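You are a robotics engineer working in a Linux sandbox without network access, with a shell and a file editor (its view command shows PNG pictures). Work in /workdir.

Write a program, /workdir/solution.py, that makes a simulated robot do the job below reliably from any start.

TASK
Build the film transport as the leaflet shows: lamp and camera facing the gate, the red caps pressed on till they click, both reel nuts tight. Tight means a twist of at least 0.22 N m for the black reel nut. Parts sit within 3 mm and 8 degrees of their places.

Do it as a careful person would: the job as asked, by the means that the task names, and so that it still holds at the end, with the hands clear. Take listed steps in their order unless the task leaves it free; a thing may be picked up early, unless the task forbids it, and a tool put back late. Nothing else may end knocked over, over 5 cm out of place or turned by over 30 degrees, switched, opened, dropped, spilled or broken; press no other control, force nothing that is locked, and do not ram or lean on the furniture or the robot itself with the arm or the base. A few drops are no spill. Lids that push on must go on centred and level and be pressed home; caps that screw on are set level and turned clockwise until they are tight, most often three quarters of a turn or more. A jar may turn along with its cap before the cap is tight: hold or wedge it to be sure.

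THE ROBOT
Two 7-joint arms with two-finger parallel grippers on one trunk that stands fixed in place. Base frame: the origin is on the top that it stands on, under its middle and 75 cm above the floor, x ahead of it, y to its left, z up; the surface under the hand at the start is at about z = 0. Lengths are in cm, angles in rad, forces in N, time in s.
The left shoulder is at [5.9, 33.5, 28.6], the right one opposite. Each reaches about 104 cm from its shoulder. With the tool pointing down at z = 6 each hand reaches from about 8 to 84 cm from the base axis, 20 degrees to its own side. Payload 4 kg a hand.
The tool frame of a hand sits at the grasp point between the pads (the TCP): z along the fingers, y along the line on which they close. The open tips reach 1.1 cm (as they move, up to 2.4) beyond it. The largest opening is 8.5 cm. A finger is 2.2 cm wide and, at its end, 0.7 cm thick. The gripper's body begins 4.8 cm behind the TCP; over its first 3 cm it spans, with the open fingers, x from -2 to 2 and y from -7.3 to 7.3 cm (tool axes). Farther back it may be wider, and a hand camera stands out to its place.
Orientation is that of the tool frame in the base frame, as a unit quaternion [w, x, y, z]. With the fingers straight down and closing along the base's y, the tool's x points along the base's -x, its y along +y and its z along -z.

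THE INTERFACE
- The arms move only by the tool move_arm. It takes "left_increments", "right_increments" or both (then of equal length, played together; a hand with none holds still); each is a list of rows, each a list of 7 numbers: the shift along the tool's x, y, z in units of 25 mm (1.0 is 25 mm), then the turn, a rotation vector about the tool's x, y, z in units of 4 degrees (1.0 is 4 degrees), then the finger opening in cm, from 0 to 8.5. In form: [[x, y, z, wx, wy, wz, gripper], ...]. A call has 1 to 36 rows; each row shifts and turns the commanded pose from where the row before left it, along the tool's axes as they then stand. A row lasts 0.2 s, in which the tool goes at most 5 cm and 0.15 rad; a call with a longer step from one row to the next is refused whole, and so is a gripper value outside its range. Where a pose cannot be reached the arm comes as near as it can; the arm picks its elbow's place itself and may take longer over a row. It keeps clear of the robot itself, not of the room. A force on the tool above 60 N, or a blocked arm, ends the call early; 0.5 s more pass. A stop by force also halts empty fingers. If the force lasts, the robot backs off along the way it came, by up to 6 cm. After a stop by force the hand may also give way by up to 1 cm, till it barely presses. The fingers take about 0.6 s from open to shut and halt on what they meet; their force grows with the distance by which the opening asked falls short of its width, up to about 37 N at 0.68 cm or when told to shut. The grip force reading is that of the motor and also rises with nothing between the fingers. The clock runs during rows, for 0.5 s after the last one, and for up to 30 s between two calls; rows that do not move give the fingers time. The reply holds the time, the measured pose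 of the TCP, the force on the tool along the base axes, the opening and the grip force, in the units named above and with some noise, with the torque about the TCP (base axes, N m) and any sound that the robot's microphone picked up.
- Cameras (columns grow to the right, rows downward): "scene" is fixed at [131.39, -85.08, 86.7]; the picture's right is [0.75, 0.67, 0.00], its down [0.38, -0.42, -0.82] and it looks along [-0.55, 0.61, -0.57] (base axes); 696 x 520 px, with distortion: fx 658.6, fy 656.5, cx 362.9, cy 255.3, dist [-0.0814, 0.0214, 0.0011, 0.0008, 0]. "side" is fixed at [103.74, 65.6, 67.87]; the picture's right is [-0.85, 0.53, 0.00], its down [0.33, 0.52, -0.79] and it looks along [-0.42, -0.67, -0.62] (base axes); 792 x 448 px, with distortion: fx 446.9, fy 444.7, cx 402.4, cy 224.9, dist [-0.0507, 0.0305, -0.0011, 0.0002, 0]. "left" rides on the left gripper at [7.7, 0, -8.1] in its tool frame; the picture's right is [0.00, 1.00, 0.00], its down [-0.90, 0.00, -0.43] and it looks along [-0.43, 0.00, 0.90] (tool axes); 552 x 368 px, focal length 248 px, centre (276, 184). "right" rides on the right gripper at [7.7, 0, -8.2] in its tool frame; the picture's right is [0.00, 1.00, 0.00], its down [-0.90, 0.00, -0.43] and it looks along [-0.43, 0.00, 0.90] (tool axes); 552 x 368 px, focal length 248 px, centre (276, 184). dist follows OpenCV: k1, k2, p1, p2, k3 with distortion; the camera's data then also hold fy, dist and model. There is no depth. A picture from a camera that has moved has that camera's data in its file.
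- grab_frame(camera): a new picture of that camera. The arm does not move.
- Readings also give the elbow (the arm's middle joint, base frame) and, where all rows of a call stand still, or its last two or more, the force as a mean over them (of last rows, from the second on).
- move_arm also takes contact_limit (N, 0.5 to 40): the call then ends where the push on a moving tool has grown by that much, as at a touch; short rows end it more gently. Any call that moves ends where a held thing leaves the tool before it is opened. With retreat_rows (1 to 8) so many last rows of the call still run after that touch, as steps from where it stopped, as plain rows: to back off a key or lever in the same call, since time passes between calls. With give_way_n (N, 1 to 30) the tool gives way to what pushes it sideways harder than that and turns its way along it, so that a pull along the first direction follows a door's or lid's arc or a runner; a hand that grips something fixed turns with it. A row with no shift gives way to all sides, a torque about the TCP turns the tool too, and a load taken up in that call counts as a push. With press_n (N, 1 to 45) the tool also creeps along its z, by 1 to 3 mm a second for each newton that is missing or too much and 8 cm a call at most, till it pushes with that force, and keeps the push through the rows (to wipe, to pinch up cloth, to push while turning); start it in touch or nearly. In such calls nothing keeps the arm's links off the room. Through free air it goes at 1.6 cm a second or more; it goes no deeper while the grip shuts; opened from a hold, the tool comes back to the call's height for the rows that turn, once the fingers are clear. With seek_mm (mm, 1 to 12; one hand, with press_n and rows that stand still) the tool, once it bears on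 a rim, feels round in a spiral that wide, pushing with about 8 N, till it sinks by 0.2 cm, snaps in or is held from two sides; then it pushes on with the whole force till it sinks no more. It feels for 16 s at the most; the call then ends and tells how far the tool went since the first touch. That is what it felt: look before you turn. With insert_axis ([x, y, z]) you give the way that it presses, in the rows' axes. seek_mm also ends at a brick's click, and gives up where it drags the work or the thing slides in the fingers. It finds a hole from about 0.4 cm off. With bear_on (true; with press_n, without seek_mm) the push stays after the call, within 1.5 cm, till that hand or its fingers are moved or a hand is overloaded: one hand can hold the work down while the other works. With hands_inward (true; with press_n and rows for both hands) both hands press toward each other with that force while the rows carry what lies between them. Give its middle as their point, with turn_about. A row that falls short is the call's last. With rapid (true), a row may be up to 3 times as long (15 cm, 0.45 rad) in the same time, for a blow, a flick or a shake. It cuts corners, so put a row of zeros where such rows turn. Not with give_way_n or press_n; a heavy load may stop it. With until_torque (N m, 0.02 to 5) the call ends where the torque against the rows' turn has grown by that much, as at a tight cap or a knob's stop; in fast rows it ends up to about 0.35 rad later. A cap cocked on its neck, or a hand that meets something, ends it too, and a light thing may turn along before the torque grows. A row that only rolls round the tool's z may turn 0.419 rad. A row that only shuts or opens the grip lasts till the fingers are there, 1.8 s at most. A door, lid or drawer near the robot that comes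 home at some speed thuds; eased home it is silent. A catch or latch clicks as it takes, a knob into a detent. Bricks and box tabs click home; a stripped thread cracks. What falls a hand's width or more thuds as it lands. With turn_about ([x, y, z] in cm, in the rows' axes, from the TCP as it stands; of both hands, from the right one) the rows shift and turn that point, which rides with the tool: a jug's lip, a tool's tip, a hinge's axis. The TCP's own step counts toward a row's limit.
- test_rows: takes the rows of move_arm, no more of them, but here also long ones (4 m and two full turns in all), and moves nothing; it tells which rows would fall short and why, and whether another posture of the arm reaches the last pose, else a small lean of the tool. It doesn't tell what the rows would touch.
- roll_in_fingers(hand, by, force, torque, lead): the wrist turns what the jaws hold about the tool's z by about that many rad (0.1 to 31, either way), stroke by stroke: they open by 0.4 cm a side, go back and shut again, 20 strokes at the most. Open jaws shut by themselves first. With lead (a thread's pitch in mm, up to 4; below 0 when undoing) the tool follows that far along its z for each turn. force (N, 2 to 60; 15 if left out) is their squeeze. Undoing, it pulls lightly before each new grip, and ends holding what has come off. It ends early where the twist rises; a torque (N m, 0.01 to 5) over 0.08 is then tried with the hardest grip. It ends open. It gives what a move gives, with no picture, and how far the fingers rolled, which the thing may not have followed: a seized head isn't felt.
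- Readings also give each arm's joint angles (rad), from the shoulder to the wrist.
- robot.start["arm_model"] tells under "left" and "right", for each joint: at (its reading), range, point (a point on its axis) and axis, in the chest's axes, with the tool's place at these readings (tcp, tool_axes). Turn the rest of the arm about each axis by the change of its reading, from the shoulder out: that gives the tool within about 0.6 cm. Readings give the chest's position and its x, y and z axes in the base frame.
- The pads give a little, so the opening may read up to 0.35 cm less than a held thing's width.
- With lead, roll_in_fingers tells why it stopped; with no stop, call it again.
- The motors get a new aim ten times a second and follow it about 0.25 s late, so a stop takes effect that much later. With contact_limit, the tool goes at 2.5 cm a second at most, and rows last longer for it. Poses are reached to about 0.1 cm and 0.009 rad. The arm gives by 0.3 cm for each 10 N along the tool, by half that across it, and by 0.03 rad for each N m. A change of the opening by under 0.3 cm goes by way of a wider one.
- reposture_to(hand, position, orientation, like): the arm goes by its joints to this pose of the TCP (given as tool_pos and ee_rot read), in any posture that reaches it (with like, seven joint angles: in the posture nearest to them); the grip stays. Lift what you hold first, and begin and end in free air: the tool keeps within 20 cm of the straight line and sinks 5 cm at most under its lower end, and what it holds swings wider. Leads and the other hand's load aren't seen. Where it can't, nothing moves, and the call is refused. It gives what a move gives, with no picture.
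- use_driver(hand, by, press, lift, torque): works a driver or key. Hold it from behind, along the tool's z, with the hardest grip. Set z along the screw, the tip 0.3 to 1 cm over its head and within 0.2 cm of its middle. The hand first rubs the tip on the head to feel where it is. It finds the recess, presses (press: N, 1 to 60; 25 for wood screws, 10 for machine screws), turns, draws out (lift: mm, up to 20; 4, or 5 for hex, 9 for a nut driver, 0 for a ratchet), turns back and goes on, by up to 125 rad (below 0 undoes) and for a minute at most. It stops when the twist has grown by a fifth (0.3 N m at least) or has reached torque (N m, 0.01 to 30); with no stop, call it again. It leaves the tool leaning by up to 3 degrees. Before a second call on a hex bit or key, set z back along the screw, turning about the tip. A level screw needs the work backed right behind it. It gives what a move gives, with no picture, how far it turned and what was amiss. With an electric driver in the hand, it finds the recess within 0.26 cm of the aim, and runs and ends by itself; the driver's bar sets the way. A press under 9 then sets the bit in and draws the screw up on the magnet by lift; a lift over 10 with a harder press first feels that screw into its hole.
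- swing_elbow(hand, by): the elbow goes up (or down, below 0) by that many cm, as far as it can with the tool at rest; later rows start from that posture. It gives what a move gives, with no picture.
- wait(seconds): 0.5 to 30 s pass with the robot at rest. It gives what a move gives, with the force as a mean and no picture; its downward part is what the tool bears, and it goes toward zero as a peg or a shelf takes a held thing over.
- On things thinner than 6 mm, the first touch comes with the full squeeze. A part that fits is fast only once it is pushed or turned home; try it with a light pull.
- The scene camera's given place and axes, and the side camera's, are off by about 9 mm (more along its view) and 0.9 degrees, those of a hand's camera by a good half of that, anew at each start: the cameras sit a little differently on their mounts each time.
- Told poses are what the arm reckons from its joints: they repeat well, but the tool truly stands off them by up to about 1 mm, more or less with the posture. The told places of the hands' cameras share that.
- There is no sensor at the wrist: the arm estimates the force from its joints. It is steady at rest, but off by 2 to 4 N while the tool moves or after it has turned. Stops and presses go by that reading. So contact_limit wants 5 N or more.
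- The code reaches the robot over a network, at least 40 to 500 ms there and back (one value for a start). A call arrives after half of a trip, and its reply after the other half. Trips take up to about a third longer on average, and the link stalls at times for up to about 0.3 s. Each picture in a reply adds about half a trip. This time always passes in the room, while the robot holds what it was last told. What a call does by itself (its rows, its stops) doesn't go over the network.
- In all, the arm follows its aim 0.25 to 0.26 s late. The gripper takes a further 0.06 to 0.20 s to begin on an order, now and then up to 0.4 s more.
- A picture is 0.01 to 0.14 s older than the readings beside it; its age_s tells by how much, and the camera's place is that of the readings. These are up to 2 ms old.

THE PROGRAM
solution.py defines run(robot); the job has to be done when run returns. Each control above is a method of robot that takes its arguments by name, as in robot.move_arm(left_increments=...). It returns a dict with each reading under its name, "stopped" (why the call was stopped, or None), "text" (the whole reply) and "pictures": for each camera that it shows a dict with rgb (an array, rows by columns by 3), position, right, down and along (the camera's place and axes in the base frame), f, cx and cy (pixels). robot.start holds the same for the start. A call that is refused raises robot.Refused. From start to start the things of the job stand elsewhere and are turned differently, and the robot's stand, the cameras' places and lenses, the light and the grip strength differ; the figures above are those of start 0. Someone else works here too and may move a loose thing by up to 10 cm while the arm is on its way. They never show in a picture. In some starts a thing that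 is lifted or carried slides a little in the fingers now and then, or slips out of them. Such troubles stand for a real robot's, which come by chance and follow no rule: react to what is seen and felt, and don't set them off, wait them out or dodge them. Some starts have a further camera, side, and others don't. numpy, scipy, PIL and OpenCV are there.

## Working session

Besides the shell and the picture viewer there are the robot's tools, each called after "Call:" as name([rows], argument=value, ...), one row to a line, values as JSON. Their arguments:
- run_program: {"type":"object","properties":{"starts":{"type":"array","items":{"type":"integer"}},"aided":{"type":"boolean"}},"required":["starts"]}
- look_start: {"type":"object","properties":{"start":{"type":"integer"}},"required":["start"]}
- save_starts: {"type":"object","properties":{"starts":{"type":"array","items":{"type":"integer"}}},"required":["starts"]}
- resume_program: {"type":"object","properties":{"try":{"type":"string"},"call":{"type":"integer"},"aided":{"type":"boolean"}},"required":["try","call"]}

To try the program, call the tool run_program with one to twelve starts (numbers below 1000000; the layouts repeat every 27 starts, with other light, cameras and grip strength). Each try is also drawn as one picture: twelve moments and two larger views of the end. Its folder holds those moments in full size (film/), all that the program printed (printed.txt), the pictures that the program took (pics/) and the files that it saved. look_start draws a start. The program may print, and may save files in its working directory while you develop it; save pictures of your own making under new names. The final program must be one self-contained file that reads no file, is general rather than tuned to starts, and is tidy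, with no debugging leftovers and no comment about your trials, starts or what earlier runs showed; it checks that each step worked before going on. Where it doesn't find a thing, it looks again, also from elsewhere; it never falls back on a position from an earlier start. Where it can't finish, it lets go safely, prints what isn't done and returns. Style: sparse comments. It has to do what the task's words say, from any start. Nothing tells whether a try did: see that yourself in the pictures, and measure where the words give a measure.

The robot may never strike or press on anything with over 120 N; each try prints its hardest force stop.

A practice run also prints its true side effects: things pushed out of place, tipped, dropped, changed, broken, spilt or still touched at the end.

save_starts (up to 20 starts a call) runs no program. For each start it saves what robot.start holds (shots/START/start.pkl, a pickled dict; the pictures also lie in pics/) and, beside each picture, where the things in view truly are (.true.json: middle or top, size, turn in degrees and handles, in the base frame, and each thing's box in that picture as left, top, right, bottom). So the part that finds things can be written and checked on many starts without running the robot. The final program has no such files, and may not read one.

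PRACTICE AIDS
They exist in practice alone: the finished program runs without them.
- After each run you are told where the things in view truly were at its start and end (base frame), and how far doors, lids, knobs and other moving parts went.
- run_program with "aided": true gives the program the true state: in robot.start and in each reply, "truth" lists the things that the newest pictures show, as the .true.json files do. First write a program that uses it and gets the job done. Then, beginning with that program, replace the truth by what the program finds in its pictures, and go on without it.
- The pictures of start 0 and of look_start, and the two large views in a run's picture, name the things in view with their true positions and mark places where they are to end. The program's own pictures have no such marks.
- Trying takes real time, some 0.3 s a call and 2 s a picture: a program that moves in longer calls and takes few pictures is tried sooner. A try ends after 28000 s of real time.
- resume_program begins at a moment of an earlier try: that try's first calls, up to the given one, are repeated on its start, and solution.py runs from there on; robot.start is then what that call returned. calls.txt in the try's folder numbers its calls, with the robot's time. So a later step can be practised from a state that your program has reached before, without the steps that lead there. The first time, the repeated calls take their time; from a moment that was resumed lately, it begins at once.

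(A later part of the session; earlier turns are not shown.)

```bash
cd /workdir && cat src/e_arm.py
```

```text
# ---------------------------------------------------------------- the arms

DOWN = np.diag([1.0, -1, -1])
OPEN = 8.5
UPPER_ARM, FOREARM, HAND_LENGTH = 42.08, 31.43, 30.95
ELBOW_UP = [0, 0.4, 0, 1.4, 0, 1.3, 0]


class Setback(Exception):
    """A step did not work."""


def lean_and_yaw(rotation):
    x, z = rotation[..., 0], rotation[..., 2]
    level = x - (z - Z) * (x[..., 2] / (z[..., 2] - 1 - 1e-9))[..., None]
    return swing(-Z, z), np.arctan2(level[..., 1], level[..., 0])


def hand_pose(position, yaw=0.0, lean=np.zeros(3)):
    return pose(position, rot(lean) @ rot(Z * yaw) @ DOWN)


class Arm:
    """One arm. `aim` mirrors the commanded pose, from which the robot counts its rows."""

    def __init__(self, robot, name, side):
        self.robot, self.name, self.side, self.reply = robot, name, side, robot.start
        self.shoulder = np.array([5.9, 33.5 * side, 28.6])
        self.home = hand_pose((47, 41 * side, 28))
        self.aim, self.opening, self.heard = self.tool, OPEN, ""
        self.misses = [np.zeros(3)]
        self.camera = Camera(inverse(self.tool) @ told_pose(self.picture()))

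    def read(self, key):
        return np.array(self.reply[f"{self.name}_{key}"], float)

    @property
    def tool(self):
        return pose(self.read("tool_pos"), Rotation.from_quat(np.roll(self.read("ee_rot"), -1)).as_matrix())

    @property
    def width(self):
        return float(self.read("grip_width"))

    def picture(self):
        return self.robot.grab_frame(camera=self.name)["pictures"][self.name]

    def look(self):
        return View(self.picture(), self.camera, self.width)

    def bearing(self, T):
        out = T[..., :3, 3] - self.shoulder
        return np.arctan2(out[..., 1], out[..., 0])

    def roll(self, T):
        """The wrist's turn from its middle. Near the present pose it may be over a half turn."""
        roll = wrap(lean_and_yaw(T[:3, :3])[1] - self.bearing(T))
        wound = -self.read("joint angles")[6] if angle(T[:3, 0], self.aim[:3, 0]) < 0.3 and abs(roll) > 2 else 0
        return wound + wrap(roll - wound)

    def joints(self, T, swivel=0.0):
        """Where elbow and wrist are for a tool pose, with the elbow swung this far from its highest."""
        wrist = T[..., :3, 3] - HAND_LENGTH * T[..., :3, 2]
        span, out = np.linalg.norm(wrist - self.shoulder, axis=-1, keepdims=True), unit(wrist - self.shoulder)
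        along = np.minimum((span ** 2 + UPPER_ARM ** 2 - FOREARM ** 2) / (2 * span), UPPER_ARM)
        up = unit(Z - out * out[..., 2:])
        aside = np.sqrt(UPPER_ARM ** 2 - along ** 2) * (up * np.cos(swivel) + np.cross(out, up) * np.sin(swivel))
        return self.shoulder + along * out + aside, wrist

    def strain(self, T):
        """How awkward tool poses are for the arm; infinite out of reach."""
        elbow, wrist = self.joints(T)
        lean, yaw = lean_and_yaw(T[..., :3, :3])
        lean, roll = np.linalg.norm(lean, axis=-1), np.abs(wrap(yaw - self.bearing(T)))
        span = np.linalg.norm(wrist + np.maximum(13 - T[..., 2, 3:], 0) * Z - self.shoulder, axis=-1)
        bend = angle(wrist - elbow, T[..., :3, 2])
        cost = (lean / 0.45) ** 2 + lean + 0.5 * (roll / 2.5) ** 2 + 2 * ramp(span, 66, 71) + 2 * ramp(bend, 0.25, 0)
        able = (lean < 1) & (roll < 3) & (span < 71) & (span > 27) & (bend < 1.9) & (wrist[..., 0] > 20)
        return np.where(able, cost, np.inf)

    def over(self, position, roll=0.0):
        """A pose at a position that leans out only as far as the reach asks for."""
        bearing = self.bearing(pose(position))
        poses = [hand_pose(position, bearing + roll, rot(Z * bearing) @ -Y * rad(lean)) for lean in range(-15, 50, 5)]
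        return min(poses[::-1], key=self.strain)

    def line(self, a, b, step=4.5, arc=0.13):
        """Poses from a to b that turn the way round which the wrist allows."""
        (lean_a, yaw_a), (lean_b, yaw_b) = lean_and_yaw(a[:3, :3]), lean_and_yaw(b[:3, :3])
        turn = self.roll(b) - self.roll(a) + self.bearing(b) - self.bearing(a)
        if abs(wrap(turn)) < 0.25:
            turn = wrap(turn)
        count = max(np.linalg.norm((b - a)[:3, 3]) / step, np.hypot(turn, np.linalg.norm(lean_b - lean_a)) / arc)
        return [hand_pose(a[:3, 3] + t * (b - a)[:3, 3], yaw_a + t * turn, lean_a + t * (lean_b - lean_a))
                for t in np.linspace(0, 1, int(count) + 2)[1:]]

    def rows(self, poses):
        steps = [inverse(a) @ b for a, b in zip([self.aim] + poses, poses)]
        rows = [np.r_[s[:3, 3] / 2.5, rotvec(s[:3, :3]) / rad(4), self.opening].round(6).tolist() for s in steps]
        return {f"{self.name}_increments": rows}

    def call(self, control, **arguments):
        try:
            self.reply = getattr(self.robot, control)(**arguments)
        except self.robot.Refused as refusal:
            raise Setback(f"the robot refused a move ({refusal})") from refusal
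        self.heard += " ".join(line for line in self.reply["text"].splitlines() if line.startswith("heard"))
        trace(2, control, arm=self, arguments=arguments)
        return self.reply["stopped"]

    def play(self, poses, **options):
        """Sends the tool through the poses, a row for each. Returns why it stopped, if it did."""
        for start in range(0, len(poses), 36):
            batch = poses[start:start + 36]
            stopped = self.call("move_arm", **self.rows(batch), **options)
            self.aim = self.tool if stopped or "press_n" in options else batch[-1]
            if stopped:
                return stopped

    def go(self, *targets, step=4.5, **options):
        return self.play([T for a, b in zip((self.aim,) + targets, targets) for T in self.line(a, b, step)], **options)

    def fly(self, *targets):
        """Moves through free air and comes to rest at the last target."""
        for _ in range(3):
            poses = [T for a, b in zip((self.aim,) + targets, targets) for T in self.line(a, b)]
            stopped = self.play(poses + poses[-1:] * 2)
            if stopped:
                raise Setback(f"the {self.name} arm stopped: {stopped}")
            error = difference(self.tool, self.aim)
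            if not self.lift_elbow() and np.linalg.norm(error[:3]) < 0.17 and np.linalg.norm(error[3:]) < 0.016:
                self.aim = nudged(self.aim, 0.4 * error)
                return
            trace(1, "resync", error)
            self.aim, targets = self.tool, (shifted(targets[-1], 0.4 * Z), targets[-1])
        if np.linalg.norm(error[:3]) > 0.35 or np.linalg.norm(error[3:]) > 0.04:
            raise Setback(f"the {self.name} arm falls short")

    def lift_elbow(self):
        """Takes the elbow back up once it has drifted aside. Tells whether it rose."""
        height = self.read("elbow")[2]
        sag = self.joints(self.tool)[0][2] - height
        if sag > 2.5:
            self.call("swing_elbow", hand=self.name, by=float(sag))
            trace(1, "elbow", round(sag, 1), round(self.read("elbow")[2] - height, 1), self.read("joint angles").round(1), difference(self.tool, self.aim))
        return self.read("elbow")[2] > height + 0.5

    def reaches(self, T):
        above = shifted(T, max(14 - T[2, 3], 0) * Z)
        text = self.robot.test_rows(**self.rows(self.line(self.aim, above, 12, 0.4) + [T]))["text"]
        trace(2 - ("short" in text), "reach", self.name, T[:3, 3], T[:3, 2], text[:200])
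        return "short" not in text

    def grip(self, opening):
        self.opening = float(min(opening, OPEN))
        self.play([self.aim])

    def press(self, force, **options):
        self.play([self.aim] * 4, press_n=force, **options)

    def feel_down(self, force):
        self.press(force, seek_mm=4, insert_axis=(-self.aim[2, :3]).tolist())

    def unwind(self):
        """Brings the arm, well clear of everything, into the posture in which its wrist turns freely both ways."""
        for goal in ((*self.aim[:2, 3], max(self.aim[2, 3], 20)), (50, 35 * self.side, 34)):
            self.go(pose(goal, self.aim[:3, :3]))
        T = hand_pose((50, 37 * self.side, 32))
        self.call("reposture_to", hand=self.name, position=T[:3, 3].tolist(), like=ELBOW_UP,
                  orientation=np.roll(Rotation.from_matrix(T[:3, :3]).as_quat(), 1).tolist())
        self.aim = self.tool
        self.fly(self.home)
```

```bash
cd /workdir && cat src/g_job.py
```

```text
# ---------------------------------------------------------------- the job

DECK_VIEWS = (((54, 12, 15), 10), ((56, 2, 17), 70), ((58, 2, 20), 0), ((56, 2, 17), -80))
TABLE_VIEWS = ((63, 6, 20), (61, 22, 20), (61, 38, 20), (50, 23, 20), (50, 38, 20), (37, 33, 23), (37, 41, 23))
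NUT_TORQUES = (0.34, 0.34, 0.34, 0.3, 0.26)
ATTEMPTS = 16


class Job:
    def __init__(self, robot):
        self.arms = [Arm(robot, "left", 1), Arm(robot, "right", -1)]
        self.bench = Bench(pose((57, 0, 0)))
        self.load = self.held = self.load_width = None
        self.done = []

    # ---- getting about

    def raised(self, T):
        points = [fingers(4.0).skin, HAND_BODY.skin] + ([moved(self.held, self.load.shape.skin)] if self.load else [])
        return shifted(T, max(TRAVEL_HEIGHT - moved(T, np.concatenate(points))[:, 2].min(), 0) * Z)

    def park(self):
        if np.linalg.norm(self.arm.aim - self.arm.home) > 1:
            self.travel(self.arm.home)

    def use(self, arm):
        if arm is not self.arm:
            self.park()
        self.arm = arm

    def reaches(self, arm, T):
        self.use(arm)
        return arm.reaches(T)

    def travel(self, goal):
        """Takes the working hand straight up, then over the parts and round the leaflet to above the goal."""
        arm, start, end = self.arm, self.raised(self.arm.aim), self.raised(goal)
        if start[2, 3] > arm.aim[2, 3] + 0.3 and arm.go(start, step=2):
            raise Setback(f"the {arm.name} arm stopped: {arm.reply['stopped']}")
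        if not self.load:
            arm.opening = OPEN
        ahead = [shifted(T, max(self.bench.deck[0, 3] - 1 - T[0, 3], 0) * X) for T in (start, end)]
        for corners in ([start, end], [start, *ahead, end]):
            route = [start] + [self.raised(T) for a, b in zip(corners, corners[1:]) for T in arm.line(a, b, 4, 0.12)]
            gaps = [leaflet_gap(self.bench, arm, T) for T in route]
            if min(gaps) >= min(3, gaps[0], gaps[-1]):
                break
        arm.fly(*route[1:])

    def lower(self, T, beyond=0.0, free=0.0):
        """Goes down to a pose, gently once it is lower than `free` above it. Returns how far short it ends."""
        arm = self.arm
        if free:
            arm.go(shifted(T, free * Z), step=1.5)
        elif arm.aim[2, 3] > T[2, 3] + 1:
            arm.go(shifted(T, (arm.aim[2, 3] - T[2, 3] - 0.6) * Z))
        if not arm.reply["stopped"]:
            arm.go(shifted(T, -beyond * Z), step=0.3 if beyond else 0.5, contact_limit=7)
        return arm.tool[2, 3] - T[2, 3]

    # ---- looking

    def view_from(self, T):
        while leaflet_gap(self.bench, self.arm, T) < 2 and T[2, 3] < 32:
            T = shifted(T, X / 2 + Z)
        self.travel(T)
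        return self.arm.look()

    def survey_side(self, offset=(0, 0, 0)):
        return [self.view_from(hand_pose(np.add(at, offset) * (1, self.arm.side, 1), 0, -Y * rad(22))) for at in TABLE_VIEWS]

    def calibrate(self):
        arm = self.arm
        for offset in ((0, 0, 0), (-3, 0, 4), (1, -4, 2)):
            spots = [(np.add(at, offset) * (1, arm.side, 1), rad(yaw) * arm.side) for at, yaw in DECK_VIEWS]
            views = [self.view_from(arm.over(at, yaw - arm.bearing(pose(at)))) for at, yaw in spots]
            deck = arm.camera.calibrate(views)
            if deck is not None:
                trace(1, "calibrated", arm.name, deck[:2, 3], arm.camera.correction[:3, 3], camera=arm, deck=deck)
                self.bench.deck = deck
                return views
        raise Setback("the deck is not to be seen")

    def get_bearings(self):
        views = []
        for arm in self.arms:
            arm.unwind()
        for arm in self.arms:
            self.use(arm)
            views += self.calibrate() + self.survey_side()
        self.bench.search(views)

    def views_round(self, point, height):
        point = np.clip(point, (38, -50, height), (74, 46, height))
        self.use(min(self.arms, key=lambda arm: arm.strain(arm.over(point)) - 0.5 * (arm is self.arm) - arm.side * point[1] / 30))
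        bearing, rolls = self.arm.bearing(pose(point)), np.array([1.6, 0, -1.6])
        if wrap(lean_and_yaw(self.arm.aim[:3, :3])[1] - bearing) < 0:
            rolls = -rolls
        return [self.view_from(self.arm.over(point + rot(Z * (bearing + roll)) @ X * abs(roll), roll)) for roll in rolls]

    def look_again(self):
        """Looks for the parts that are in doubt: close to where they were, then from higher up."""
        bench = self.bench
        while bench.gone:
            part = bench.gone.pop()
            for height in (13, 22):
                if bench.missing(part.kind):
                    views, known = self.views_round(part.position, height), list(bench.parts)
                    bench.search(views, part, *bench.gone)
                    for found in set(bench.parts) - set(known):
                        found.studied = np.linalg.norm(found.position - part.position) < 6
                        found.confirmed = np.linalg.norm(found.position - part.position) < 0.5

    def choose(self, place):
        """A loose part for a place, seen well enough to be gripped."""
        self.look_again()
        for offset in ((-3, 5, 2), (4, -4, -3), (-2, 11, 6)):
            for arm in sorted(self.arms, key=lambda arm: arm is not self.arm):
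                if not self.bench.loose(place.kind):
                    self.use(arm)
                    self.bench.search(self.survey_side(offset) + [self.view_from(arm.over(self.bench.deck[:3, 3] + 20 * Z))])
        for _ in range(4):
            parts = sorted(self.bench.loose(place.kind), key=lambda part: -part.position[1] * place.pose[1, 3])
            if not parts:
                break
            if parts[0].studied or (parts[0].resting and parts[0].tilt < 0.1 and len(parts[0].views) > 1):
                return parts[0]
            self.bench.forget(parts[0])
            self.look_again()
        raise Setback(f"no {place.kind.name} is to be seen")

    def look_at_deck(self, *extra):
        view = self.arm.look()
        if self.load:
            self.follow_load(view)
            extra = [Body(self.load.shape, view.tool @ self.held)]
        self.bench.follow_deck(view, *extra)
        return view

    def follow_load(self, view):
        """Measures how the load sits in the fingers, where it may have slid and tipped."""
        shape, guess, axes = self.load.shape, view.tool @ self.held, view.tool[:3, :3]
        fits = [fit_shape([view], shape, guess, springs((0.15, 0.06, 0.04), (0.004, 0.01, 0.02), axes), (), (0.25, 0.15, 0.1))]
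        pivot = view.tool @ pose(1.6 * Z)
        tipped = pivot @ pose(rotation=rot(np.outer(rad(np.arange(-30, 31, 6)), Y))) @ inverse(pivot) @ guess
        slides = np.array([axes[:, 0] * x - Z * z for x in covering(0.9, 0.15) for z in np.arange(0, 1.3, 0.2)])
        for T in best_shifts([view], shape, tipped, slides)[:3]:
            fits.append(fit_shape([view], shape, guess, springs((0.5, 0.06, 0.4), (0.004, 0.15, 0.02), axes), (),
                                  (0.2, 0.15, 0.1), T))
        slid = [np.linalg.norm(view.project(T[:3, 3]) - view.project(fits[0][:3, 3])) > 0.15 * view.scale(T[:3, 3])
                or angle(T[:3, 2], fits[0][:3, 2]) > rad(7) for T in fits]
        qualities = [Evidence([view], shape, T).quality - (0 if T is fits[0] else 0.1 if far else 1) for T, far in zip(fits, slid)]
        trace(1, "in hand", np.round(qualities, 2), [difference(inverse(view.tool) @ T, self.held) * (1, 1, 1, 57, 57, 57) for T in (fits[0], fits[1 + np.argmax(qualities[1:])])], view=view, shape=shape, T=fits[np.argmax(qualities)], guess=guess)
        if max(qualities) > 0.2:
            seen, errors = inverse(view.tool) @ fits[np.argmax(qualities)], view.camera.close_errors
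            if np.argmax(qualities) == 0:
                errors.append((seen - self.held)[:3, 3])
            self.held = shifted(seen, -np.median(errors or [0], 0))
        trace(1, "held", held=(self.load, view.tool @ self.held, view.tool))

    # ---- handling

    def pick(self, transfer):
        """Takes a part. Returns False if a last look shows that the plan no longer holds."""
        self.use(transfer.arm)
        arm, bench, part, planned = self.arm, self.bench, transfer.part, transfer.part.position
        self.travel(part.pose @ transfer.likeness @ transfer.grasp)
        bench.follow(arm.look(), planned)
        T = part.pose @ transfer.likeness @ transfer.grasp
        trace(1, "pick", arm.name, part.kind.name, part.position, "cost", round(transfer.cost, 1), "lean", np.degrees([angle(U[:3, 2], -Z) for U in (T, transfer.goal @ transfer.grasp)]), check=part)
        if bench.gone or np.linalg.norm(part.position - planned) > 0.3:
            return False
        arm.opening = transfer.openings[0]
        if self.lower(T) > 0.3:
            bench.forget(part)
            raise Setback(f"the fingers met something over the {part.kind.name}")
        arm.grip(0)
        trace(1, "gripped", arm.width, transfer.width)
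        if abs(arm.width - transfer.width) > 0.2:
            bench.forget(part)
            arm.grip(transfer.openings[0])
            raise Setback(f"the fingers did not get the {part.kind.name}")
        bench.parts.remove(part)
        self.load, self.held = part, inverse(transfer.grasp)
        self.held[[0, 2], 3] = moved(inverse(arm.tool), part.position)[[0, 2]]
        self.load_width = arm.width
        return True

    def still_holds(self):
        return abs(self.arm.width - self.load_width) < 0.45

    def carry(self, goal):
        self.travel(goal @ inverse(self.held))
        if not self.still_holds():
            raise Setback(f"the {self.load.kind.name} slipped out")

    def release(self, opening):
        """Lets go of the load; until it is seen again, it counts as in doubt."""
        part, self.load = self.load, None
        part.pose = self.arm.tool @ self.held
        self.bench.gone.append(part)
        self.arm.grip(opening)

    def set_down(self, goal, opening):
        self.carry(goal)
        self.follow_load(self.arm.look())
        self.lower(goal @ inverse(self.held), 0.6)
        self.release(opening)

    def seat(self, place, T):
        """Lowers the load into its place, feeling for the opening if it snags. Tells whether it went home."""
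        arm, play = self.arm, min(place.snag / 2, 0.7)
        arm.heard = ""
        short = self.lower(shifted(T, np.median(arm.misses, 0)), 0.5, place.entry + 0.9)
        trace(1, "lowered", round(short, 2), arm.tool[:2, 3] - T[:2, 3], np.median(arm.misses, 0)[:2])
        if place.kind is CAP:
            for force in (18, 28):
                if self.still_holds():
                    arm.feel_down(force)
                    trace(1, "pressed", arm.tool[:3, 3] - T[:3, 3], arm.heard)
                if "snap" in arm.heard or "click" in arm.heard:
                    return True
            return self.still_holds() and abs(arm.tool[2, 3] - T[2, 3]) < 0.2
        for _ in range(2):
            if short > play and self.still_holds():
                arm.feel_down(10)
                short, before = arm.tool[2, 3] - T[2, 3], short
                trace(1, "felt", arm.tool[:3, 3] - T[:3, 3])
                if short > before - 0.2:
                    break
        if short <= play:
            arm.misses.append(np.clip((arm.tool - T)[:3, 3] * (1, 1, 0), -0.25, 0.25))
        return short <= play

    def insert(self, place, transfer):
        arm, bench, part = self.arm, self.bench, self.load
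        goal = inverse(bench.deck) @ transfer.goal
        for _ in range(3):
            self.carry(bench.deck @ goal)
            self.look_at_deck()
            if self.seat(place, bench.deck @ goal @ inverse(self.held)) or not self.still_holds():
                break
        else:
            raise Setback(f"the {place} does not go home")
        self.release(transfer.openings[1])
        self.travel(arm.aim)
        if not self.shows_fitted(place, goal):
            raise Setback(f"the {place} is not where it belongs")
        bench.gone.remove(part)
        bench.parts.append(part)
        part.pose, part.place = bench.deck @ goal, place

    def shows_fitted(self, place, goal):
        """Whether a part is seen at its place, from here or else from around it."""
        bench, shape = self.bench, place.kind.shape
        for roll in (None, 0.9, -0.9):
            if roll:
                self.travel(self.arm.over(np.r_[(bench.deck @ goal)[:2, 3], 15], roll))
            view = self.look_at_deck(Body(shape, bench.deck @ goal))
            bodies = [body for body in bench.bodies() if getattr(body, "place", None) is not place]
            seated, perched = (Evidence([view], shape, shifted(bench.deck @ goal, z * Z), bodies) for z in (0, place.snag))
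            trace(1, "fitted?", round(seated.quality, 2), round(perched.quality, 2), round(seated.colour, 2), view=view, shape=shape, T=bench.deck @ goal)
            if seated.present and seated.quality > max(0.2, perched.quality - 0.08):
                return True
        return False

    def fit(self, place, variety):
        """One go at a place. It may only get the part readier for the next."""
        part, bench, limits = self.choose(place), self.bench, {"reaches": self.reaches, "variety": variety}
        trace(2, "plan", bench=(bench, part, place))
        transfer = best_transfer(self.arms, part, likenesses(part.kind, bench.deck @ place.pose), Clutter(bench, part),
                                 most_lean=1.0 if part.kind is PLATE else 0.6, **limits)
        if transfer:
            if self.pick(transfer):
                self.insert(place, transfer)
            return
        transfer = plan_rearrangement(self.arms, bench, part, **limits)
        if not transfer:
            bench.forget(part)
            raise Setback(f"the {part.kind.name} cannot be gripped where it lies")
        trace(1, "rearrange", transfer.part.kind.name, transfer.goal[:3, 3], transfer.goal[:3, 2])
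        if self.pick(transfer):
            self.set_down(transfer.goal, transfer.openings[1])

    def tighten(self, nut):
        """Runs a nut down its thread and turns it till the twist tells that it is tight."""
        self.use(self.arms[int(nut.place.pose[1, 3] < 0)])
        arm, place = self.arm, nut.place
        width = 2 * NUT.holds[0][0].half[1]

        def gripping(roll):
            return hand_pose(nut.position + (tip_reach(width) - 0.35) * Z, arm.bearing(nut.pose) + roll)

        self.travel(gripping(0))
        self.look_at_deck()
        arm.opening = width + 1.6
        if self.lower(gripping(0)) > 0.3:
            raise Setback(f"the fingers met something over the {place}")
        trace(1, "fast", fast=(self, nut, gripping))
        for torque in NUT_TORQUES:
            arm.call("roll_in_fingers", hand=arm.name, by=15, force=30, torque=torque, lead=10 * THREAD_PITCH)
            trace(1, "rolled", arm.reply["text"][arm.reply["text"].find("fingers rolled"):].replace("\n", "; "), round(arm.tool[2, 3] - gripping(0)[2, 3], 2), arm.read("joint angles").round(1))
            tight = "rose to the torque" in arm.reply["text"]
            arm.lift_elbow()
            if tight:
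                break
        arm.aim = arm.tool
        self.travel(gripping(0))
        nut.pose = self.bench.deck @ shifted(place.pose, -THREAD_LENGTH * Z)
        if not (self.shows_fitted(place, inverse(self.bench.deck) @ nut.pose) and tight):
            raise Setback(f"the {place} is not tight")

    # ---- the whole

    def recover(self):
        """Leaves the working hand empty and clear after a setback."""
        arm = self.arm
        for attempt in range(4):
            try:
                if self.load and self.still_holds() and attempt < 2:
                    spot, _ = free_spots(self.bench, self.load, self.bench.deck[:3, 3] + 24 * arm.side * Y)[attempt]
                    self.set_down(standing(self.load.kind, spot[:2], (arm.aim @ self.held)[:3, :3], MAT_TOP), arm.width + 2)
                elif self.load:
                    self.release(self.load_width + 1)
                elif attempt:
                    arm.unwind()
                return self.travel(arm.aim)
            except Setback:
                arm.aim = arm.tool

    def complete(self, place):
        setbacks = 0
        for _ in range(ATTEMPTS):
            trace(1, "=====", str(place))
            try:
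                if not any(part.place is place for part in self.bench.parts):
                    self.fit(place, 0.7 * setbacks)
                for part in self.bench.parts:
                    if part.place is place:
                        if part.kind is NUT:
                            self.tighten(part)
                        return self.done.append(place)
            except Setback as setback:
                trace(0, "SETBACK", setback)
                setbacks += 1
                self.recover()
        raise Setback(f"the {place} could not be fitted")

    def run(self):
        self.get_bearings()
        try:
            for place in PLACES:
                self.complete(place)
        finally:
            self.park()


def run(robot):
    job = Job(robot)
    try:
        job.run()
    except Setback as setback:
        print(f"Stopped, as {setback}. Not done:", ", ".join(str(place) for place in PLACES if place not in job.done))
```

```bash
cd /workdir && for s in 4; do grep -n "falls short" runs/012_start$s/all.txt | head -2; n=$(grep -n "falls short" runs/012_start$s/all.txt | head -1 | cut -d: -f1); sed -n "$((n-22)),$((n+14))p" runs/012_start$s/all.txt | cut -c1-330; done
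```

```text
267:[238|6m|p36] SETBACK the right arm falls short
285:[247|6m|p36] SETBACK the right arm falls short
[223|6m|p35] move_arm r {'right_increments': 3} [64.35 -8.13 12.88] F [-2.1 0.6 -1.7] w 5.41 J [ 0.1 1. -0.7 1.1 0.6 1.2 2.4] 
[224|6m|p35] move_arm r {'right_increments': 3} [64.35 -8.13 12.86] F [-2.1 0.3 -1.6] w 8.48 J [ 0.1 1. -0.7 1.1 0.6 1.2 2.4] 
[226|6m|p35] swing_elbow r {'hand': 'right', 'by': 2.6008053859650673} [64.35 -8.13 12.88] F [-1.7 -0.3 -1.6] w 8.48 J [ 0.3 0.9 -0.3 1.1 0.3 1.2 2.6] 
[226|6m|p35] elbow 2.6 2.2 [ 0.3 0.9 -0.3 1.1 0.3 1.2 2.6] [ 0.06 -0.05 -0.02 -0. 0. 0. ]
[226|6m|p35] resync [ 0.06 -0.05 -0.04 -0. 0. 0. ]
[227|6m|p35] move_arm r {'right_increments': 4} [64.27 -8.07 12.92] F [-1.6 1. -0.5] w 8.48 J [ 0.3 0.9 -0.3 1.1 0.3 1.2 2.6] 
[227|6m|p36] deck [-0.01 0.01 0.03] 157 0.99 311 0.81
[227|6m|p36] fitted? 0.67 0.32 0.66
[227|6m|p36] ===== brass spacer on the left
[227|6m|p36] plan
[234|6m|p36] move_arm r {'right_increments': 29} [ 58.4 -19.23 18.05] F [ 1. 1.6 -0.8] w 8.48 J [-0.2 1.5 -2.1 1.4 1.6 2.1 3.1] right hand out of reach, approached as far as the arm can: row 10 (row 10: joint 6, 7 at its end (1 is at the shoulder); short by 1.3 cm and 0.105 rad)
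[235|6m|p36] swing_elbow r {'hand': 'right', 'by': 29.502930555454967} [ 58.41 -19.16 17.97] F [ 0.3 1.3 -0.8] w 8.48 J [-0.2 1.5 -2. 1.4 1.6 2. 3.1] right hand out of reach, approached as far as the arm can: row 1
[235|6m|p36] elbow 29.5 0.7 [-0.2 1.5 -2. 1.4 1.6 2. 3.1] [ 11.41 21.84 -10.03 0.05 -0.01 -2.08]
[235|6m|p36] resync [11.4 21.77 -9.95 0.05 -0.01 -2.08]
[235|6m|p36] move_arm r {'right_increments': 20} [ 58.39 -19.15 17.95] F [ 0.3 1.3 -0.7] w 8.48 J [-0.2 1.5 -2. 1.4 1.6 2. 3.1] right hand out of reach, approached as far as the arm can: row 1 (row 1: joint 6, 7 at its end (1 is at the shoulder); short by 1.6 cm and 0.122 rad)
[236|6m|p36] swing_elbow r {'hand': 'right', 'by': 28.87922489529612} [ 58.39 -19.15 17.95] F [ 0.5 1.4 -0.6] w 8.48 J [-0.3 1.5 -2. 1.4 1.6 2. 3.1] right hand out of reach, approached as far as the arm can: row 1
[236|6m|p36] elbow 28.9 0.4 [-0.3 1.5 -2. 1.4 1.6 2. 3.1] [ 11.39 21.85 -10.05 0.05 -0.01 -2.08]
[236|6m|p36] resync [ 11.39 21.85 -10.05 0.05 -0.01 -2.08]
[237|6m|p36] move_arm r {'right_increments': 20} [ 58.22 -19.37 18.02] F [ 1.1 1.5 -1.4] w 8.48 J [-0.2 1.5 -2.1 1.4 1.6 2. 3.1] right hand out of reach, approached as far as the arm can: row 1 (row 1: joint 6, 7 at its end (1 is at the shoulder); short by 1.3 cm and 0.122 rad)
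[238|6m|p36] swing_elbow r {'hand': 'right', 'by': 29.5181736684409} [ 58.25 -19.4 18.06] F [ 0.6 1.6 -1.2] w 8.48 J [-0.3 1.5 -2. 1.4 1.6 2. 3.1] right hand out of reach, approached as far as the arm can: row 1
[238|6m|p36] elbow 29.5 0.6 [-0.3 1.5 -2. 1.4 1.6 2. 3.1] [11.25 21.6 -9.94 0.05 -0.01 -2.08]
[238|6m|p36] resync [11.22 21.63 -9.98 0.05 -0.01 -2.08]
[238|6m|p36] SETBACK the right arm falls short
[239|6m|p36] move_arm r {'right_increments': 3} [ 58.24 -19.38 18.03] F [ 0.8 1.4 -1.5] w 8.48 J [-0.3 1.5 -2. 1.4 1.6 2. 3.1] 
[240|6m|p36] swing_elbow r {'hand': 'right', 'by': 29.010350370379882} [ 58.24 -19.38 18.04] F [ 0.8 1.6 -1.2] w 8.48 J [-0.3 1.5 -2. 1.4 1.6 2. 3.1] right hand out of reach, approached as far as the arm can: row 1
[240|6m|p36] elbow 29.0 0.0 [-0.3 1.5 -2. 1.4 1.6 2. 3.1] [-0.01 0.02 -0.02 -0. 0. -0. ]
[240|6m|p36] ===== brass spacer on the left
[240|6m|p36] plan
[243|6m|p36] move_arm r {'right_increments': 20} [ 58.24 -19.38 18.04] F [ 0.9 1.6 -0.9] w 8.48 J [-0.3 1.5 -2. 1.4 1.6 2. 3.1] right hand out of reach, approached as far as the arm can: row 1 (row 1: joint 6, 7 at its end (1 is at the shoulder); short by 1.5 cm and 0.122 rad)
[244|6m|p36] swing_elbow r {'hand': 'right', 'by': 29.012951276032574} [ 58.24 -19.38 18.04] F [ 0.8 1.5 -0.7] w 8.48 J [-0.3 1.5 -2. 1.4 1.6 2. 3.1] right hand out of reach, approached as far as the arm can: row 1
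[244|6m|p36] elbow 29.0 0.0 [-0.3 1.5 -2. 1.4 1.6 2. 3.1] [11.24 21.62 -9.96 0.05 -0.01 -2.08]
[244|6m|p36] resync [11.24 21.62 -9.96 0.05 -0.01 -2.08]
[244|6m|p36] move_arm r {'right_increments': 20} [ 58.24 -19.38 18.04] F [ 0.7 1.3 -1. ] w 8.48 J [-0.3 1.5 -2. 1.4 1.6 2. 3.1] right hand out of reach, approached as far as the arm can: row 1 (row 1: joint 6, 7 at its end (1 is at the shoulder); short by 1.6 cm and 0.122 rad)
[245|6m|p36] swing_elbow r {'hand': 'right', 'by': 29.012951276032574} [ 58.24 -19.38 18.04] F [ 0.9 1.3 -0.9] w 8.48 J [-0.3 1.5 -2. 1.4 1.6 2. 3.1] right hand out of reach, approached as far as the arm can: row 1
[245|6m|p36] elbow 29.0 0.0 [-0.3 1.5 -2. 1.4 1.6 2. 3.1] [11.24 21.62 -9.96 0.05 -0.01 -2.08]
[245|6m|p36] resync [11.24 21.62 -9.96 0.05 -0.01 -2.08]
[246|6m|p36] move_arm r {'right_increments': 20} [ 58.24 -19.38 18.04] F [ 0.8 1.3 -0.9] w 8.48 J [-0.3 1.5 -2. 1.4 1.6 2. 3.1] right hand out of reach, approached as far as the arm can: row 1 (row 1: joint 6, 7 at its end (1 is at the shoulder); short by 1.6 cm and 0.122 rad)
```

```bash
cd /workdir && cat src/f_plan.py src/b_model.py
```

```text
# ---------------------------------------------------------------- choosing a grasp

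TRAVEL_HEIGHT = 10.5
SPARE_OPENINGS = (2.0, 0.9)
LEAST_GAP = 0.13


@lru_cache(None)
def fingers(opening, wider=0.0):
    return Shape(*finger_solids(opening, wider), step=0.6)


def spins(step=15):
    return pose(rotation=rot(np.outer(rad(np.arange(0, 360, step)), Z)))


def likenesses(kind, T):
    """The poses that look the same as T."""
    if kind.round:
        T = T @ pose(rotation=rot(Z * np.arctan2(T[2, 1], T[2, 0] + 0.02))) @ spins()
    return np.reshape([T @ likeness for likeness in kind.likenesses], (-1, 4, 4))


@lru_cache(None)
def grasps(kind):
    """Tool poses in a part's frame, with the width held and a cost that grows as the hold gets slighter."""
    found = []
    for face, axis, cost in kind.holds:
        closing, width, half = np.eye(3)[axis], 2 * face.half[axis], face.half[2 if axis < 2 else 0]
        tip, hand = tip_reach(width), fingers(width + 0.5)
        spots = face.centre + np.array(list(itertools.product(*[spaced(h, h / 4 + 1e-3) for h in face.half * (1 - closing)])))
        anchors, asides = ([0], [-0.45, 0, 0.45]) if half < 1.5 else ([1.1 - half, 0, half - 1.1], [0])
        depths = np.linspace(-0.3, min(half, 1.3), 9 if kind.round else 5)
        approaches = [X] if axis == 2 else rot(np.outer(rad(np.arange(-180, 180, 7.5)), closing)) @ -Z
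        for z, way in itertools.product(approaches, [1] if kind.round else [1, -1]):
            axes = np.c_[np.cross(way * closing, z), way * closing, z]
            G = pose([face.centre + anchor * Z + axes @ (aside, 0, depth - tip)
                      for anchor, aside, depth in itertools.product(anchors, asides, depths)], axes)
            local = moved(inverse(G), spots)
            inside = np.minimum(1.1 - np.abs(local[..., 0]), tip - local[..., 2])
            share = ramp(inside, 0, 0.4).mean(1) * max(1, half / 1.3) * max(1, face.half[int(axis != 1)] / 0.9)
            free = hand.distance(moved(inverse(G), kind.shape.skin[::2])).min(1) > 0.1
            costs = cost + 2.5 * np.maximum(1 - share, 0) + 0.5 * np.minimum(np.abs(local[..., 0].mean(1)), 0.5)
            found += [(T, width, c) for T, c in zip(G[free & (share > 0.25)], costs[free & (share > 0.25)])]
    return [np.array(column) for column in zip(*found)]


def leaflet_gap(bench, arm, T):
    leaflet, (elbow, wrist) = bench.fixtures()[1], arm.joints(T, np.c_[[-0.45, 0, 0.45]])
    links = np.r_[np.linspace(arm.shoulder, elbow, 15), np.linspace(elbow, wrist, 12)]
    return min(leaflet.distance(links).min() - 5, leaflet.distance(moved(T, np.r_[HAND_BODY.skin, fingers(OPEN).skin])).min())


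class Clutter:
    """What a hand has to keep clear of."""

    def __init__(self, bench, *but):
        self.bench, self.ground = bench, Body(Shape(TABLE, MAT, step=50), bench.deck)
        self.points = np.concatenate([moved(body.pose, body.shape.skin) for body in bench.bodies(*but)])

    def crowding(self, arm, T, width):
        """A cost for gripping or letting go at a pose, and the opening to come and go with."""
        points = moved(inverse(T), self.points[np.linalg.norm(self.points - T[:3, 3], axis=1) < 17])
        body = min(HAND_BODY.distance(points).min(initial=9), self.ground.distance(moved(T, HAND_BODY.skin)).min(),
                   leaflet_gap(self.bench, arm, T) - 0.7)
        if body < 0.5:
            return np.inf, OPEN
        points = points[(np.abs(points[:, 1]) < 9) & (np.abs(points[:, 0]) < 7)]
        points = np.concatenate([points - rise * T[2, :3] for rise in (0, 1.2, 3)])
        choices = []
        for extra, spare in enumerate(SPARE_OPENINGS):
            hand = fingers(width, min(spare, OPEN - width))
            gap, ground = hand.distance(points).min(initial=9), self.ground.distance(moved(T, hand.skin)).min()
            cost = 0.8 * extra + 2 * ramp(gap, 0.7, 0.1) ** 2 + ramp(ground, 0.25, 0.1) + ramp(body, 2, 0.5)
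            choices.append((cost if min(gap, ground) > LEAST_GAP else np.inf, min(width + spare, OPEN)))
            if gap > 0.45:
                break
        return min(choices)


@dataclass
class Transfer:
    """One arm's way to take a part and set it down at `goal`."""
    arm: Arm
    part: Part
    cost: float
    grasp: np.ndarray
    width: float
    likeness: np.ndarray
    goal: np.ndarray
    openings: list


def plan_transfer(arm, part, goals, clutter, reaches, goal_costs=0.0, most_lean=1.0, variety=0.0, limit=np.inf):
    """The cheapest transfer to any of the goal poses, or None. Only promising grasps get the costly checks."""
    G, widths, costs = grasps(part.kind)
    ends, tables, openings = (likenesses(part.kind, part.pose), goals), [], ({}, {})
    for poses, extra, lean in zip(ends, (0.0, goal_costs), (1.0, most_lean)):
        table = np.full((len(poses), len(G)), np.inf)
        i, g = np.nonzero((poses[:, 2, :3] @ G[:, :3, 2].T < -np.cos(lean)) & np.isfinite(costs))
        T = poses[i] @ G[g]
        corners = [np.c_[np.full(len(g), x), y * (widths[g] / 2 + 0.75), tip_reach(widths[g])]
                   for x in (-1.1, 1.1) for y in (-1, 1)]
        aground = clutter.ground.distance(moved(T, np.stack(corners, 1))).min(1) < LEAST_GAP
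        table[i, g] = np.where(aground, np.inf, arm.strain(T))
        tables.append(table + (extra + np.random.uniform(0, variety, len(poses)))[:, None])
        costs = np.where(np.isfinite(table.min(0)), costs, np.inf)
    for _ in range(2500):
        totals = costs + tables[0].min(0) + tables[1].min(0)
        g = totals.argmin()
        if not totals[g] < limit:
            return None
        picks = [table[:, g].argmin() for table in tables]
        for i, poses, table, opening in zip(picks, ends, tables, openings):
            if (i, g) not in opening:
                cost, opening[i, g] = clutter.crowding(arm, poses[i] @ G[g], widths[g])
                table[i, g] += cost
                break
        else:
            short = [end for end in (0, 1) if not reaches(arm, ends[end][picks[end]] @ G[g])]
            if not short:
                return Transfer(arm, part, totals[g], G[g], widths[g], inverse(part.pose) @ ends[0][picks[0]],
                                goals[picks[1]], [opening[i, g] for i, opening in zip(picks, openings)])
            for end in short:
                alike = np.einsum("sab,gbc,ac->sg", ends[end][:, :3, :3], G[:, :3, :3], (ends[end][picks[end]] @ G[g])[:3, :3],
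                                  optimize=True)
                tables[end][alike > 1 + 2 * np.cos(rad(12))] = np.inf


def best_transfer(arms, part, goals, clutter, **limits):
    best = None
    for arm in sorted(arms, key=lambda arm: -arm.side * part.position[1]):
        best = plan_transfer(arm, part, goals, clutter, limit=best.cost - 0.3 if best else np.inf, **limits) or best
    return best


def free_spots(bench, part, near):
    """Roomy spots on the mat close to a point, with their costs."""
    spots = moved(bench.deck, box((-9, 14), 29, (MAT_TOP + 0.5, MAT_TOP + 0.5)).skin(2.0))
    room = np.min([body.distance(spots) for body in bench.bodies(part)], 0) - part.shape.size
    costs = np.linalg.norm(spots - near, axis=1) / 12 + 2 * ramp(room, 5, 1) + 20 * np.maximum(1 - room, 0)
    found = []
    for _ in range(5):
        found.append((spots[costs.argmin()], costs.min()))
        costs[np.linalg.norm(spots - found[-1][0], axis=1) < 6] = np.inf
    return found


def awkwardness(arms, clutter, T):
    """A cost for coming at a lying part from its top end, as it takes to stand it up."""
    way = unit(-T[:3, 2] * (1, 1, 0))
    hands = [(arm, hand_pose(T[:3, 3] + 2.5 * (Z - way), np.arctan2(way[1], way[0]) + flip, np.cross(way, Z) * rad(50)))
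             for arm in arms for flip in (0, np.pi)]
    return min([arm.strain(H) + clutter.crowding(arm, H, 3.0)[0] for arm, H in hands if arm.strain(H) < 7], default=np.inf)


def plan_set_down(arms, bench, part, rests, **limits):
    """A transfer to a free spot on the mat. A small part that is turned over may have to be let go just above it."""
    near = np.array([min(part.position[0], 54), 26 * np.sign(part.position[1] - bench.deck[1, 3]) + bench.deck[1, 3], 0])
    clutter, goals, costs = Clutter(bench, part), [], []
    for (spot, cost), rest, spin in itertools.product(free_spots(bench, part, near), rests, spins(20)):
        goal = likenesses(part.kind, standing(part.kind, spot[:2], spin[:3, :3] @ rest, MAT_TOP))
        if abs(rest[2, 2]) < 0.5:
            cost += awkwardness(arms, clutter, goal[0])
        for T, height in itertools.product(goal[::len(goal) // len(part.kind.likenesses)], (0, 0.35, 0.7)):
            if np.isfinite(cost) and (height == 0 or part.shape.size < 1.8):
                goals.append(shifted(T, height * Z))
                costs.append(cost + 2 * height)
    if goals:
        return best_transfer(arms, part, np.array(goals), clutter, goal_costs=np.array(costs), **limits)


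def plan_rearrangement(arms, bench, part, **limits):
    """A transfer that makes a part easier to fit: it stands it up, lays it handily, or clears a neighbour away."""
    upright, *others = rest_turns(part.kind)
    options = [(part, [] if part.kind is PLATE else [upright]), (part, [rest for rest in others if abs(rest[2, 2]) < 0.5])]
    gaps = {other: other.distance(moved(part.pose, part.shape.skin)).min() for other in bench.loose()
            if other is not part and other.kind.holds}
    options += [(other, rest_turns(other.kind)[other.kind is PLATE:]) for other in sorted(gaps, key=gaps.get) if gaps[other] < 3]
    for mover, rests in options:
        transfer = plan_set_down(arms, bench, mover, rests, **limits)
        if transfer:
            return transfer


# ---------------------------------------------------------------- the kit and the gripper
# The deck's frame lies on the table under the deck's middle, with x pointing away from the leaflet.

MAT_TOP, DECK_TOP = 1.1, 4.1
CORNER_PIN, INNER_PIN, SPINDLE = np.array([6.6, 12.7]), np.array([4.19, 7.05]), np.array([-4.37, 9.87])
POCKETS = {"camera": (-6.47, 1.74, 1.74), "gate": (2.78, 1.14, 2.44), "lamp": (7.41, 1.34, 1.74)}
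POCKET_FLOOR = DECK_TOP - 1
DECK_COLOUR = np.array([180, 170, 152])
FILM_PATH = np.array([(-3.91, 12.46), (6.39, 14.2), (7.91, 13.5), (7.91, 11.88), (2.68, 8.35), (2.17, 7.04),
                      (2.79, 2.54)])

TABLE = box((-60, 21.5), (-100, 50), (-3, 0))
MAT = box((-33.3, 18.4), 34, (-1, MAT_TOP))
LABEL = box((-35, -28), (-35, -20), (-3, 0))
DECK = box(9.5, 15, (0, DECK_TOP))
POSTS = [drum(radius, DECK_TOP, DECK_TOP + height, at=at * (1, side)) for side in (-1, 1)
         for at, radius, height in ((CORNER_PIN, 0.4, 3.9), (INNER_PIN, 0.4, 3.9), (INNER_PIN, 0.7, 1.0),
                                    (SPINDLE, 0.4, 4.35), (SPINDLE, 1.3, 0.9))]
POCKET_RIMS = [box((x - half_x, x + half_x), half_y, (DECK_TOP, DECK_TOP)) for x, half_x, half_y in POCKETS.values()]
LEAFLET = box((-0.4, 0), 21, (0, 30.5))
LEAFLET_POSE = pose((-13.8, 0, MAT_TOP), rot(-Y * rad(30)))
LEAFLET_STAND = box((-33.3, -13.8), 21, (0, MAT_TOP + 0.3))
FIXTURES = [(Shape(DECK, step=0.6), np.eye(4)), (Shape(LEAFLET, step=0.6), LEAFLET_POSE), (Shape(*POSTS), np.eye(4)),
            (Shape(LEAFLET_STAND, step=0.6), np.eye(4))]


def tip_reach(opening):
    """How far the fingertips stand beyond the TCP; they swing on a linkage."""
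    return np.sqrt(5.75 ** 2 - (opening / 2 - 0.57) ** 2) - 3.28


def finger_solids(opening, wider=0.0):
    """The room that pads, links and palm take up from one opening to a wider one; the pads come first."""
    tip, gap = tip_reach(opening), opening / 2
    links = ((1.1, gap, gap + 0.75, (tip - 3.75, tip)),
             (0.9, gap + 0.75, gap + 1.45, (tip - 3.75, tip - 1.2)),
             (1.95, gap + 0.1, gap + 3.0, (tip - 5.8, tip - 3.75)),
             (1.95, gap / 2, gap / 3 + 6.3, (-8.5, tip - 5.8)))
    return [box(half_x, (side * inner, side * (outer + wider / 2)), z) for half_x, inner, outer, z in links
            for side in (-1, 1)] + [box(2, 3, (-8.5, -4.4))]


HAND_BODY = Shape(box(3.9, 4.4, (-14, -6.3)), drum(4.8, -35, -14), box((3.9, 10.5), 2.6, (-12.5, -6.6)), step=1.2)


@dataclass(eq=False)
class Kind:
    """A sort of part. Its frame is at the middle of its body, with z up as it is fitted and y along a lens.

    `holds` are the boxes that the pads may squeeze, each with the axis and a cost. `half_turn` is an axis about
    which it may be turned round unnoticed. `rests` are the turns about x and y, in degrees, at which it can lie.
    """
    name: str
    count: int
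    shape: Shape
    holds: list
    half_turn: object = None
    rests: tuple = ((0, 0), (90, 0), (180, 0))

    def __post_init__(self):
        body = self.shape.solids[0]
        self.colour, self.round, self.width = body.colour, body.axis is not None, 2 * body.half[:2].min()
        self.likenesses = [np.eye(4)] + ([] if self.half_turn is None else [pose(rotation=rot(self.half_turn * np.pi))])


def round_holds(width, half):
    return [(box(0, width / 2, half), 1, 0), (box(0.35 * width, 0.35 * width, half), 2, 2)]


def sleeve(name, count, colour, radius, half, rings, width):
    marks = [drum(ring, z, z) for ring in rings for z in (-half, half)]
    shape = Shape(drum(radius, -half, half, colour), *marks, step=0.1 + 0.125 * radius)
    return Kind(name, count, shape, round_holds(width, half), X, ((0, 0), (90, 0)))


GATE = Kind("film gate", 1, Shape(box(2.4, 1.1, 2.3, "black"), box(1.61, 0.22, (2.3, 2.3)), box(2.4, 1.1, (-0.25, -0.25)),
                                  *[box(0.5, (y, y), (0.42, 1.18)) for y in (-1.1, 1.1)], step=0.4),
            [(box(2.4, 1.1, 2.3), 1, 0.2), (box(2.4, 1.1, 2.3), 0, 0)], Z, Kind.rests + ((0, 90),))
PLATE = Kind("pressure plate", 1, Shape(box(1.19, 0.58, (0.7, 2.05), "orange"), box(1.56, 0.12, (-2.05, 0.7))),
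             [(box(1.19, 0.58, (0.7, 2.05)), axis, 0) for axis in (0, 1)] + [(box(1.56, 0.12, (-0.4, 0.7)), 0, 3)],
             Z, ((0, 0), (80, 0), (180, 0), (0, 90)))
CAMERA = Kind("camera", 1, Shape(box(1.7, 1.7, 2.4, "purple"), barrel(1.05, 1.7, 5.2, 0.7), step=0.4),
              [(box(1.7, 1.7, 2.4), 0, 0), (box(0.7, (-1.7, 5.2), (0, 1.4)), 1, 3)],
              rests=Kind.rests + ((0, 90), (0, -90), (-31, 0)))
LAMP = Kind("lamp house", 1, Shape(box(1.7, 1.3, 2.3, "teal"), barrel(0.9, 1.3, 1.9, 0.8, "metal"),
                                   *[box((x - 0.11, x + 0.11), 0.95, (2.3, 2.3)) for x in (-1.13, 0, 1.13)], step=0.4),
            [(box(1.7, 1.3, 2.3), 0, 0), (box(0.6, (-1.3, 1.9), (0.2, 1.4)), 1, 2)],
            rests=Kind.rests + ((0, 90), (0, -90), (-75, 0)))
SPACER = sleeve("brass spacer", 2, "yellow", 0.8, 0.5, [0.44], 1.6)
WHITE_ROLLER = sleeve("white roller", 2, "pale", 1.27, 1, [0.43], 2.5)
GREEN_ROLLER = sleeve("green roller", 1, "green", 1.8, 1, [0.9, 0.44], 3.56)
SPROCKET = sleeve("sprocket", 1, "dull", 1.36, 1, [0.44], 2.85)
BLUE_CORE = sleeve("blue core", 1, "blue", 2.5, 0.8, [2.27, 1.3], 4.97)
YELLOW_CORE = sleeve("yellow core", 1, "yellow", 2.5, 0.8, [2.27, 1.3], 4.97)
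CAP = Kind("red cap", 4, Shape(drum(0.9, -0.7, 0.7, "red"), drum(0.33, -0.7, -0.7), step=0.2), round_holds(1.8, 0.7))
PLATTER = Kind("reel platter", 2, Shape(drum(4.6, -0.95, -0.65, "metal"), drum(1.22, -0.65, 0.95), drum(0.45, 0.95, 0.95),
                                        step=0.45), [(box(0, 1.22, (-0.65, 0.95)), 1, 0)], rests=((0, 0),))
NUT = Kind("reel nut", 2, Shape(drum(1.8, -0.3, 0.7, "black"), drum(1.45, -0.7, -0.3), drum(0.42, 0.7, 0.7),
                                drum(0.42, -0.7, -0.7)), [(box(0, 1.78, (-0.3, 0.7)), 1, 0)])
RACK = Kind("plate rack", 1, Shape(box(2.05, 0.7, 0.75, "black"), box(1.61, 0.22, (0.75, 0.75))), [], Z, ((0, 0), (90, 0)))
KINDS = (CAMERA, LAMP, BLUE_CORE, YELLOW_CORE, GREEN_ROLLER, PLATE, CAP, SPACER, GATE, PLATTER, NUT, RACK, WHITE_ROLLER,
         SPROCKET)


@dataclass(eq=False)
class Place:
    """Where a part belongs on the deck. It goes down by `entry` to get there; off centre, it snags `snag` short."""
    kind: Kind
    pose: np.ndarray
    entry: float
    snag: float

    def __str__(self):
        return self.kind.name + ("", " on the left", " on the right")[int(np.sign(self.pose[1, 3]))]


def in_pocket(kind, pocket, height, yaw, entry=1.0):
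    return Place(kind, pose((POCKETS[pocket][0], 0, POCKET_FLOOR + height), rot(Z * rad(yaw))), entry, entry)


def on_posts(left, right, at, height, entry, snag):
    return [Place(kind, pose((at[0], at[1] * side, DECK_TOP + height)), entry, snag) for kind, side in ((left, 1), (right, -1))]


THREAD_LENGTH, THREAD_PITCH = 0.78, 0.125
PLACES = [in_pocket(GATE, "gate", 2.3, 90),
          in_pocket(PLATE, "gate", 4.1, 90, 2.55),
          in_pocket(CAMERA, "camera", 2.4, -90),
          in_pocket(LAMP, "lamp", 2.3, 90),
          *on_posts(SPACER, SPACER, CORNER_PIN, 0.5, 3.9, 3.05),
          *on_posts(WHITE_ROLLER, WHITE_ROLLER, CORNER_PIN, 2, 2.9, 2.05),
          *on_posts(SPROCKET, GREEN_ROLLER, INNER_PIN, 2, 2.9, 2.05),
          *on_posts(CAP, CAP, INNER_PIN, 3.72, 0.85, 0.72),
          *on_posts(CAP, CAP, CORNER_PIN, 3.72, 0.85, 0.72),
          *on_posts(PLATTER, PLATTER, SPINDLE, 1.85, 3.45, 3.4),
          *on_posts(BLUE_CORE, YELLOW_CORE, SPINDLE, 2, 3.15, 1.56),
          *on_posts(NUT, NUT, SPINDLE, 3.5 + THREAD_LENGTH, 0.8, 0.8)]
```

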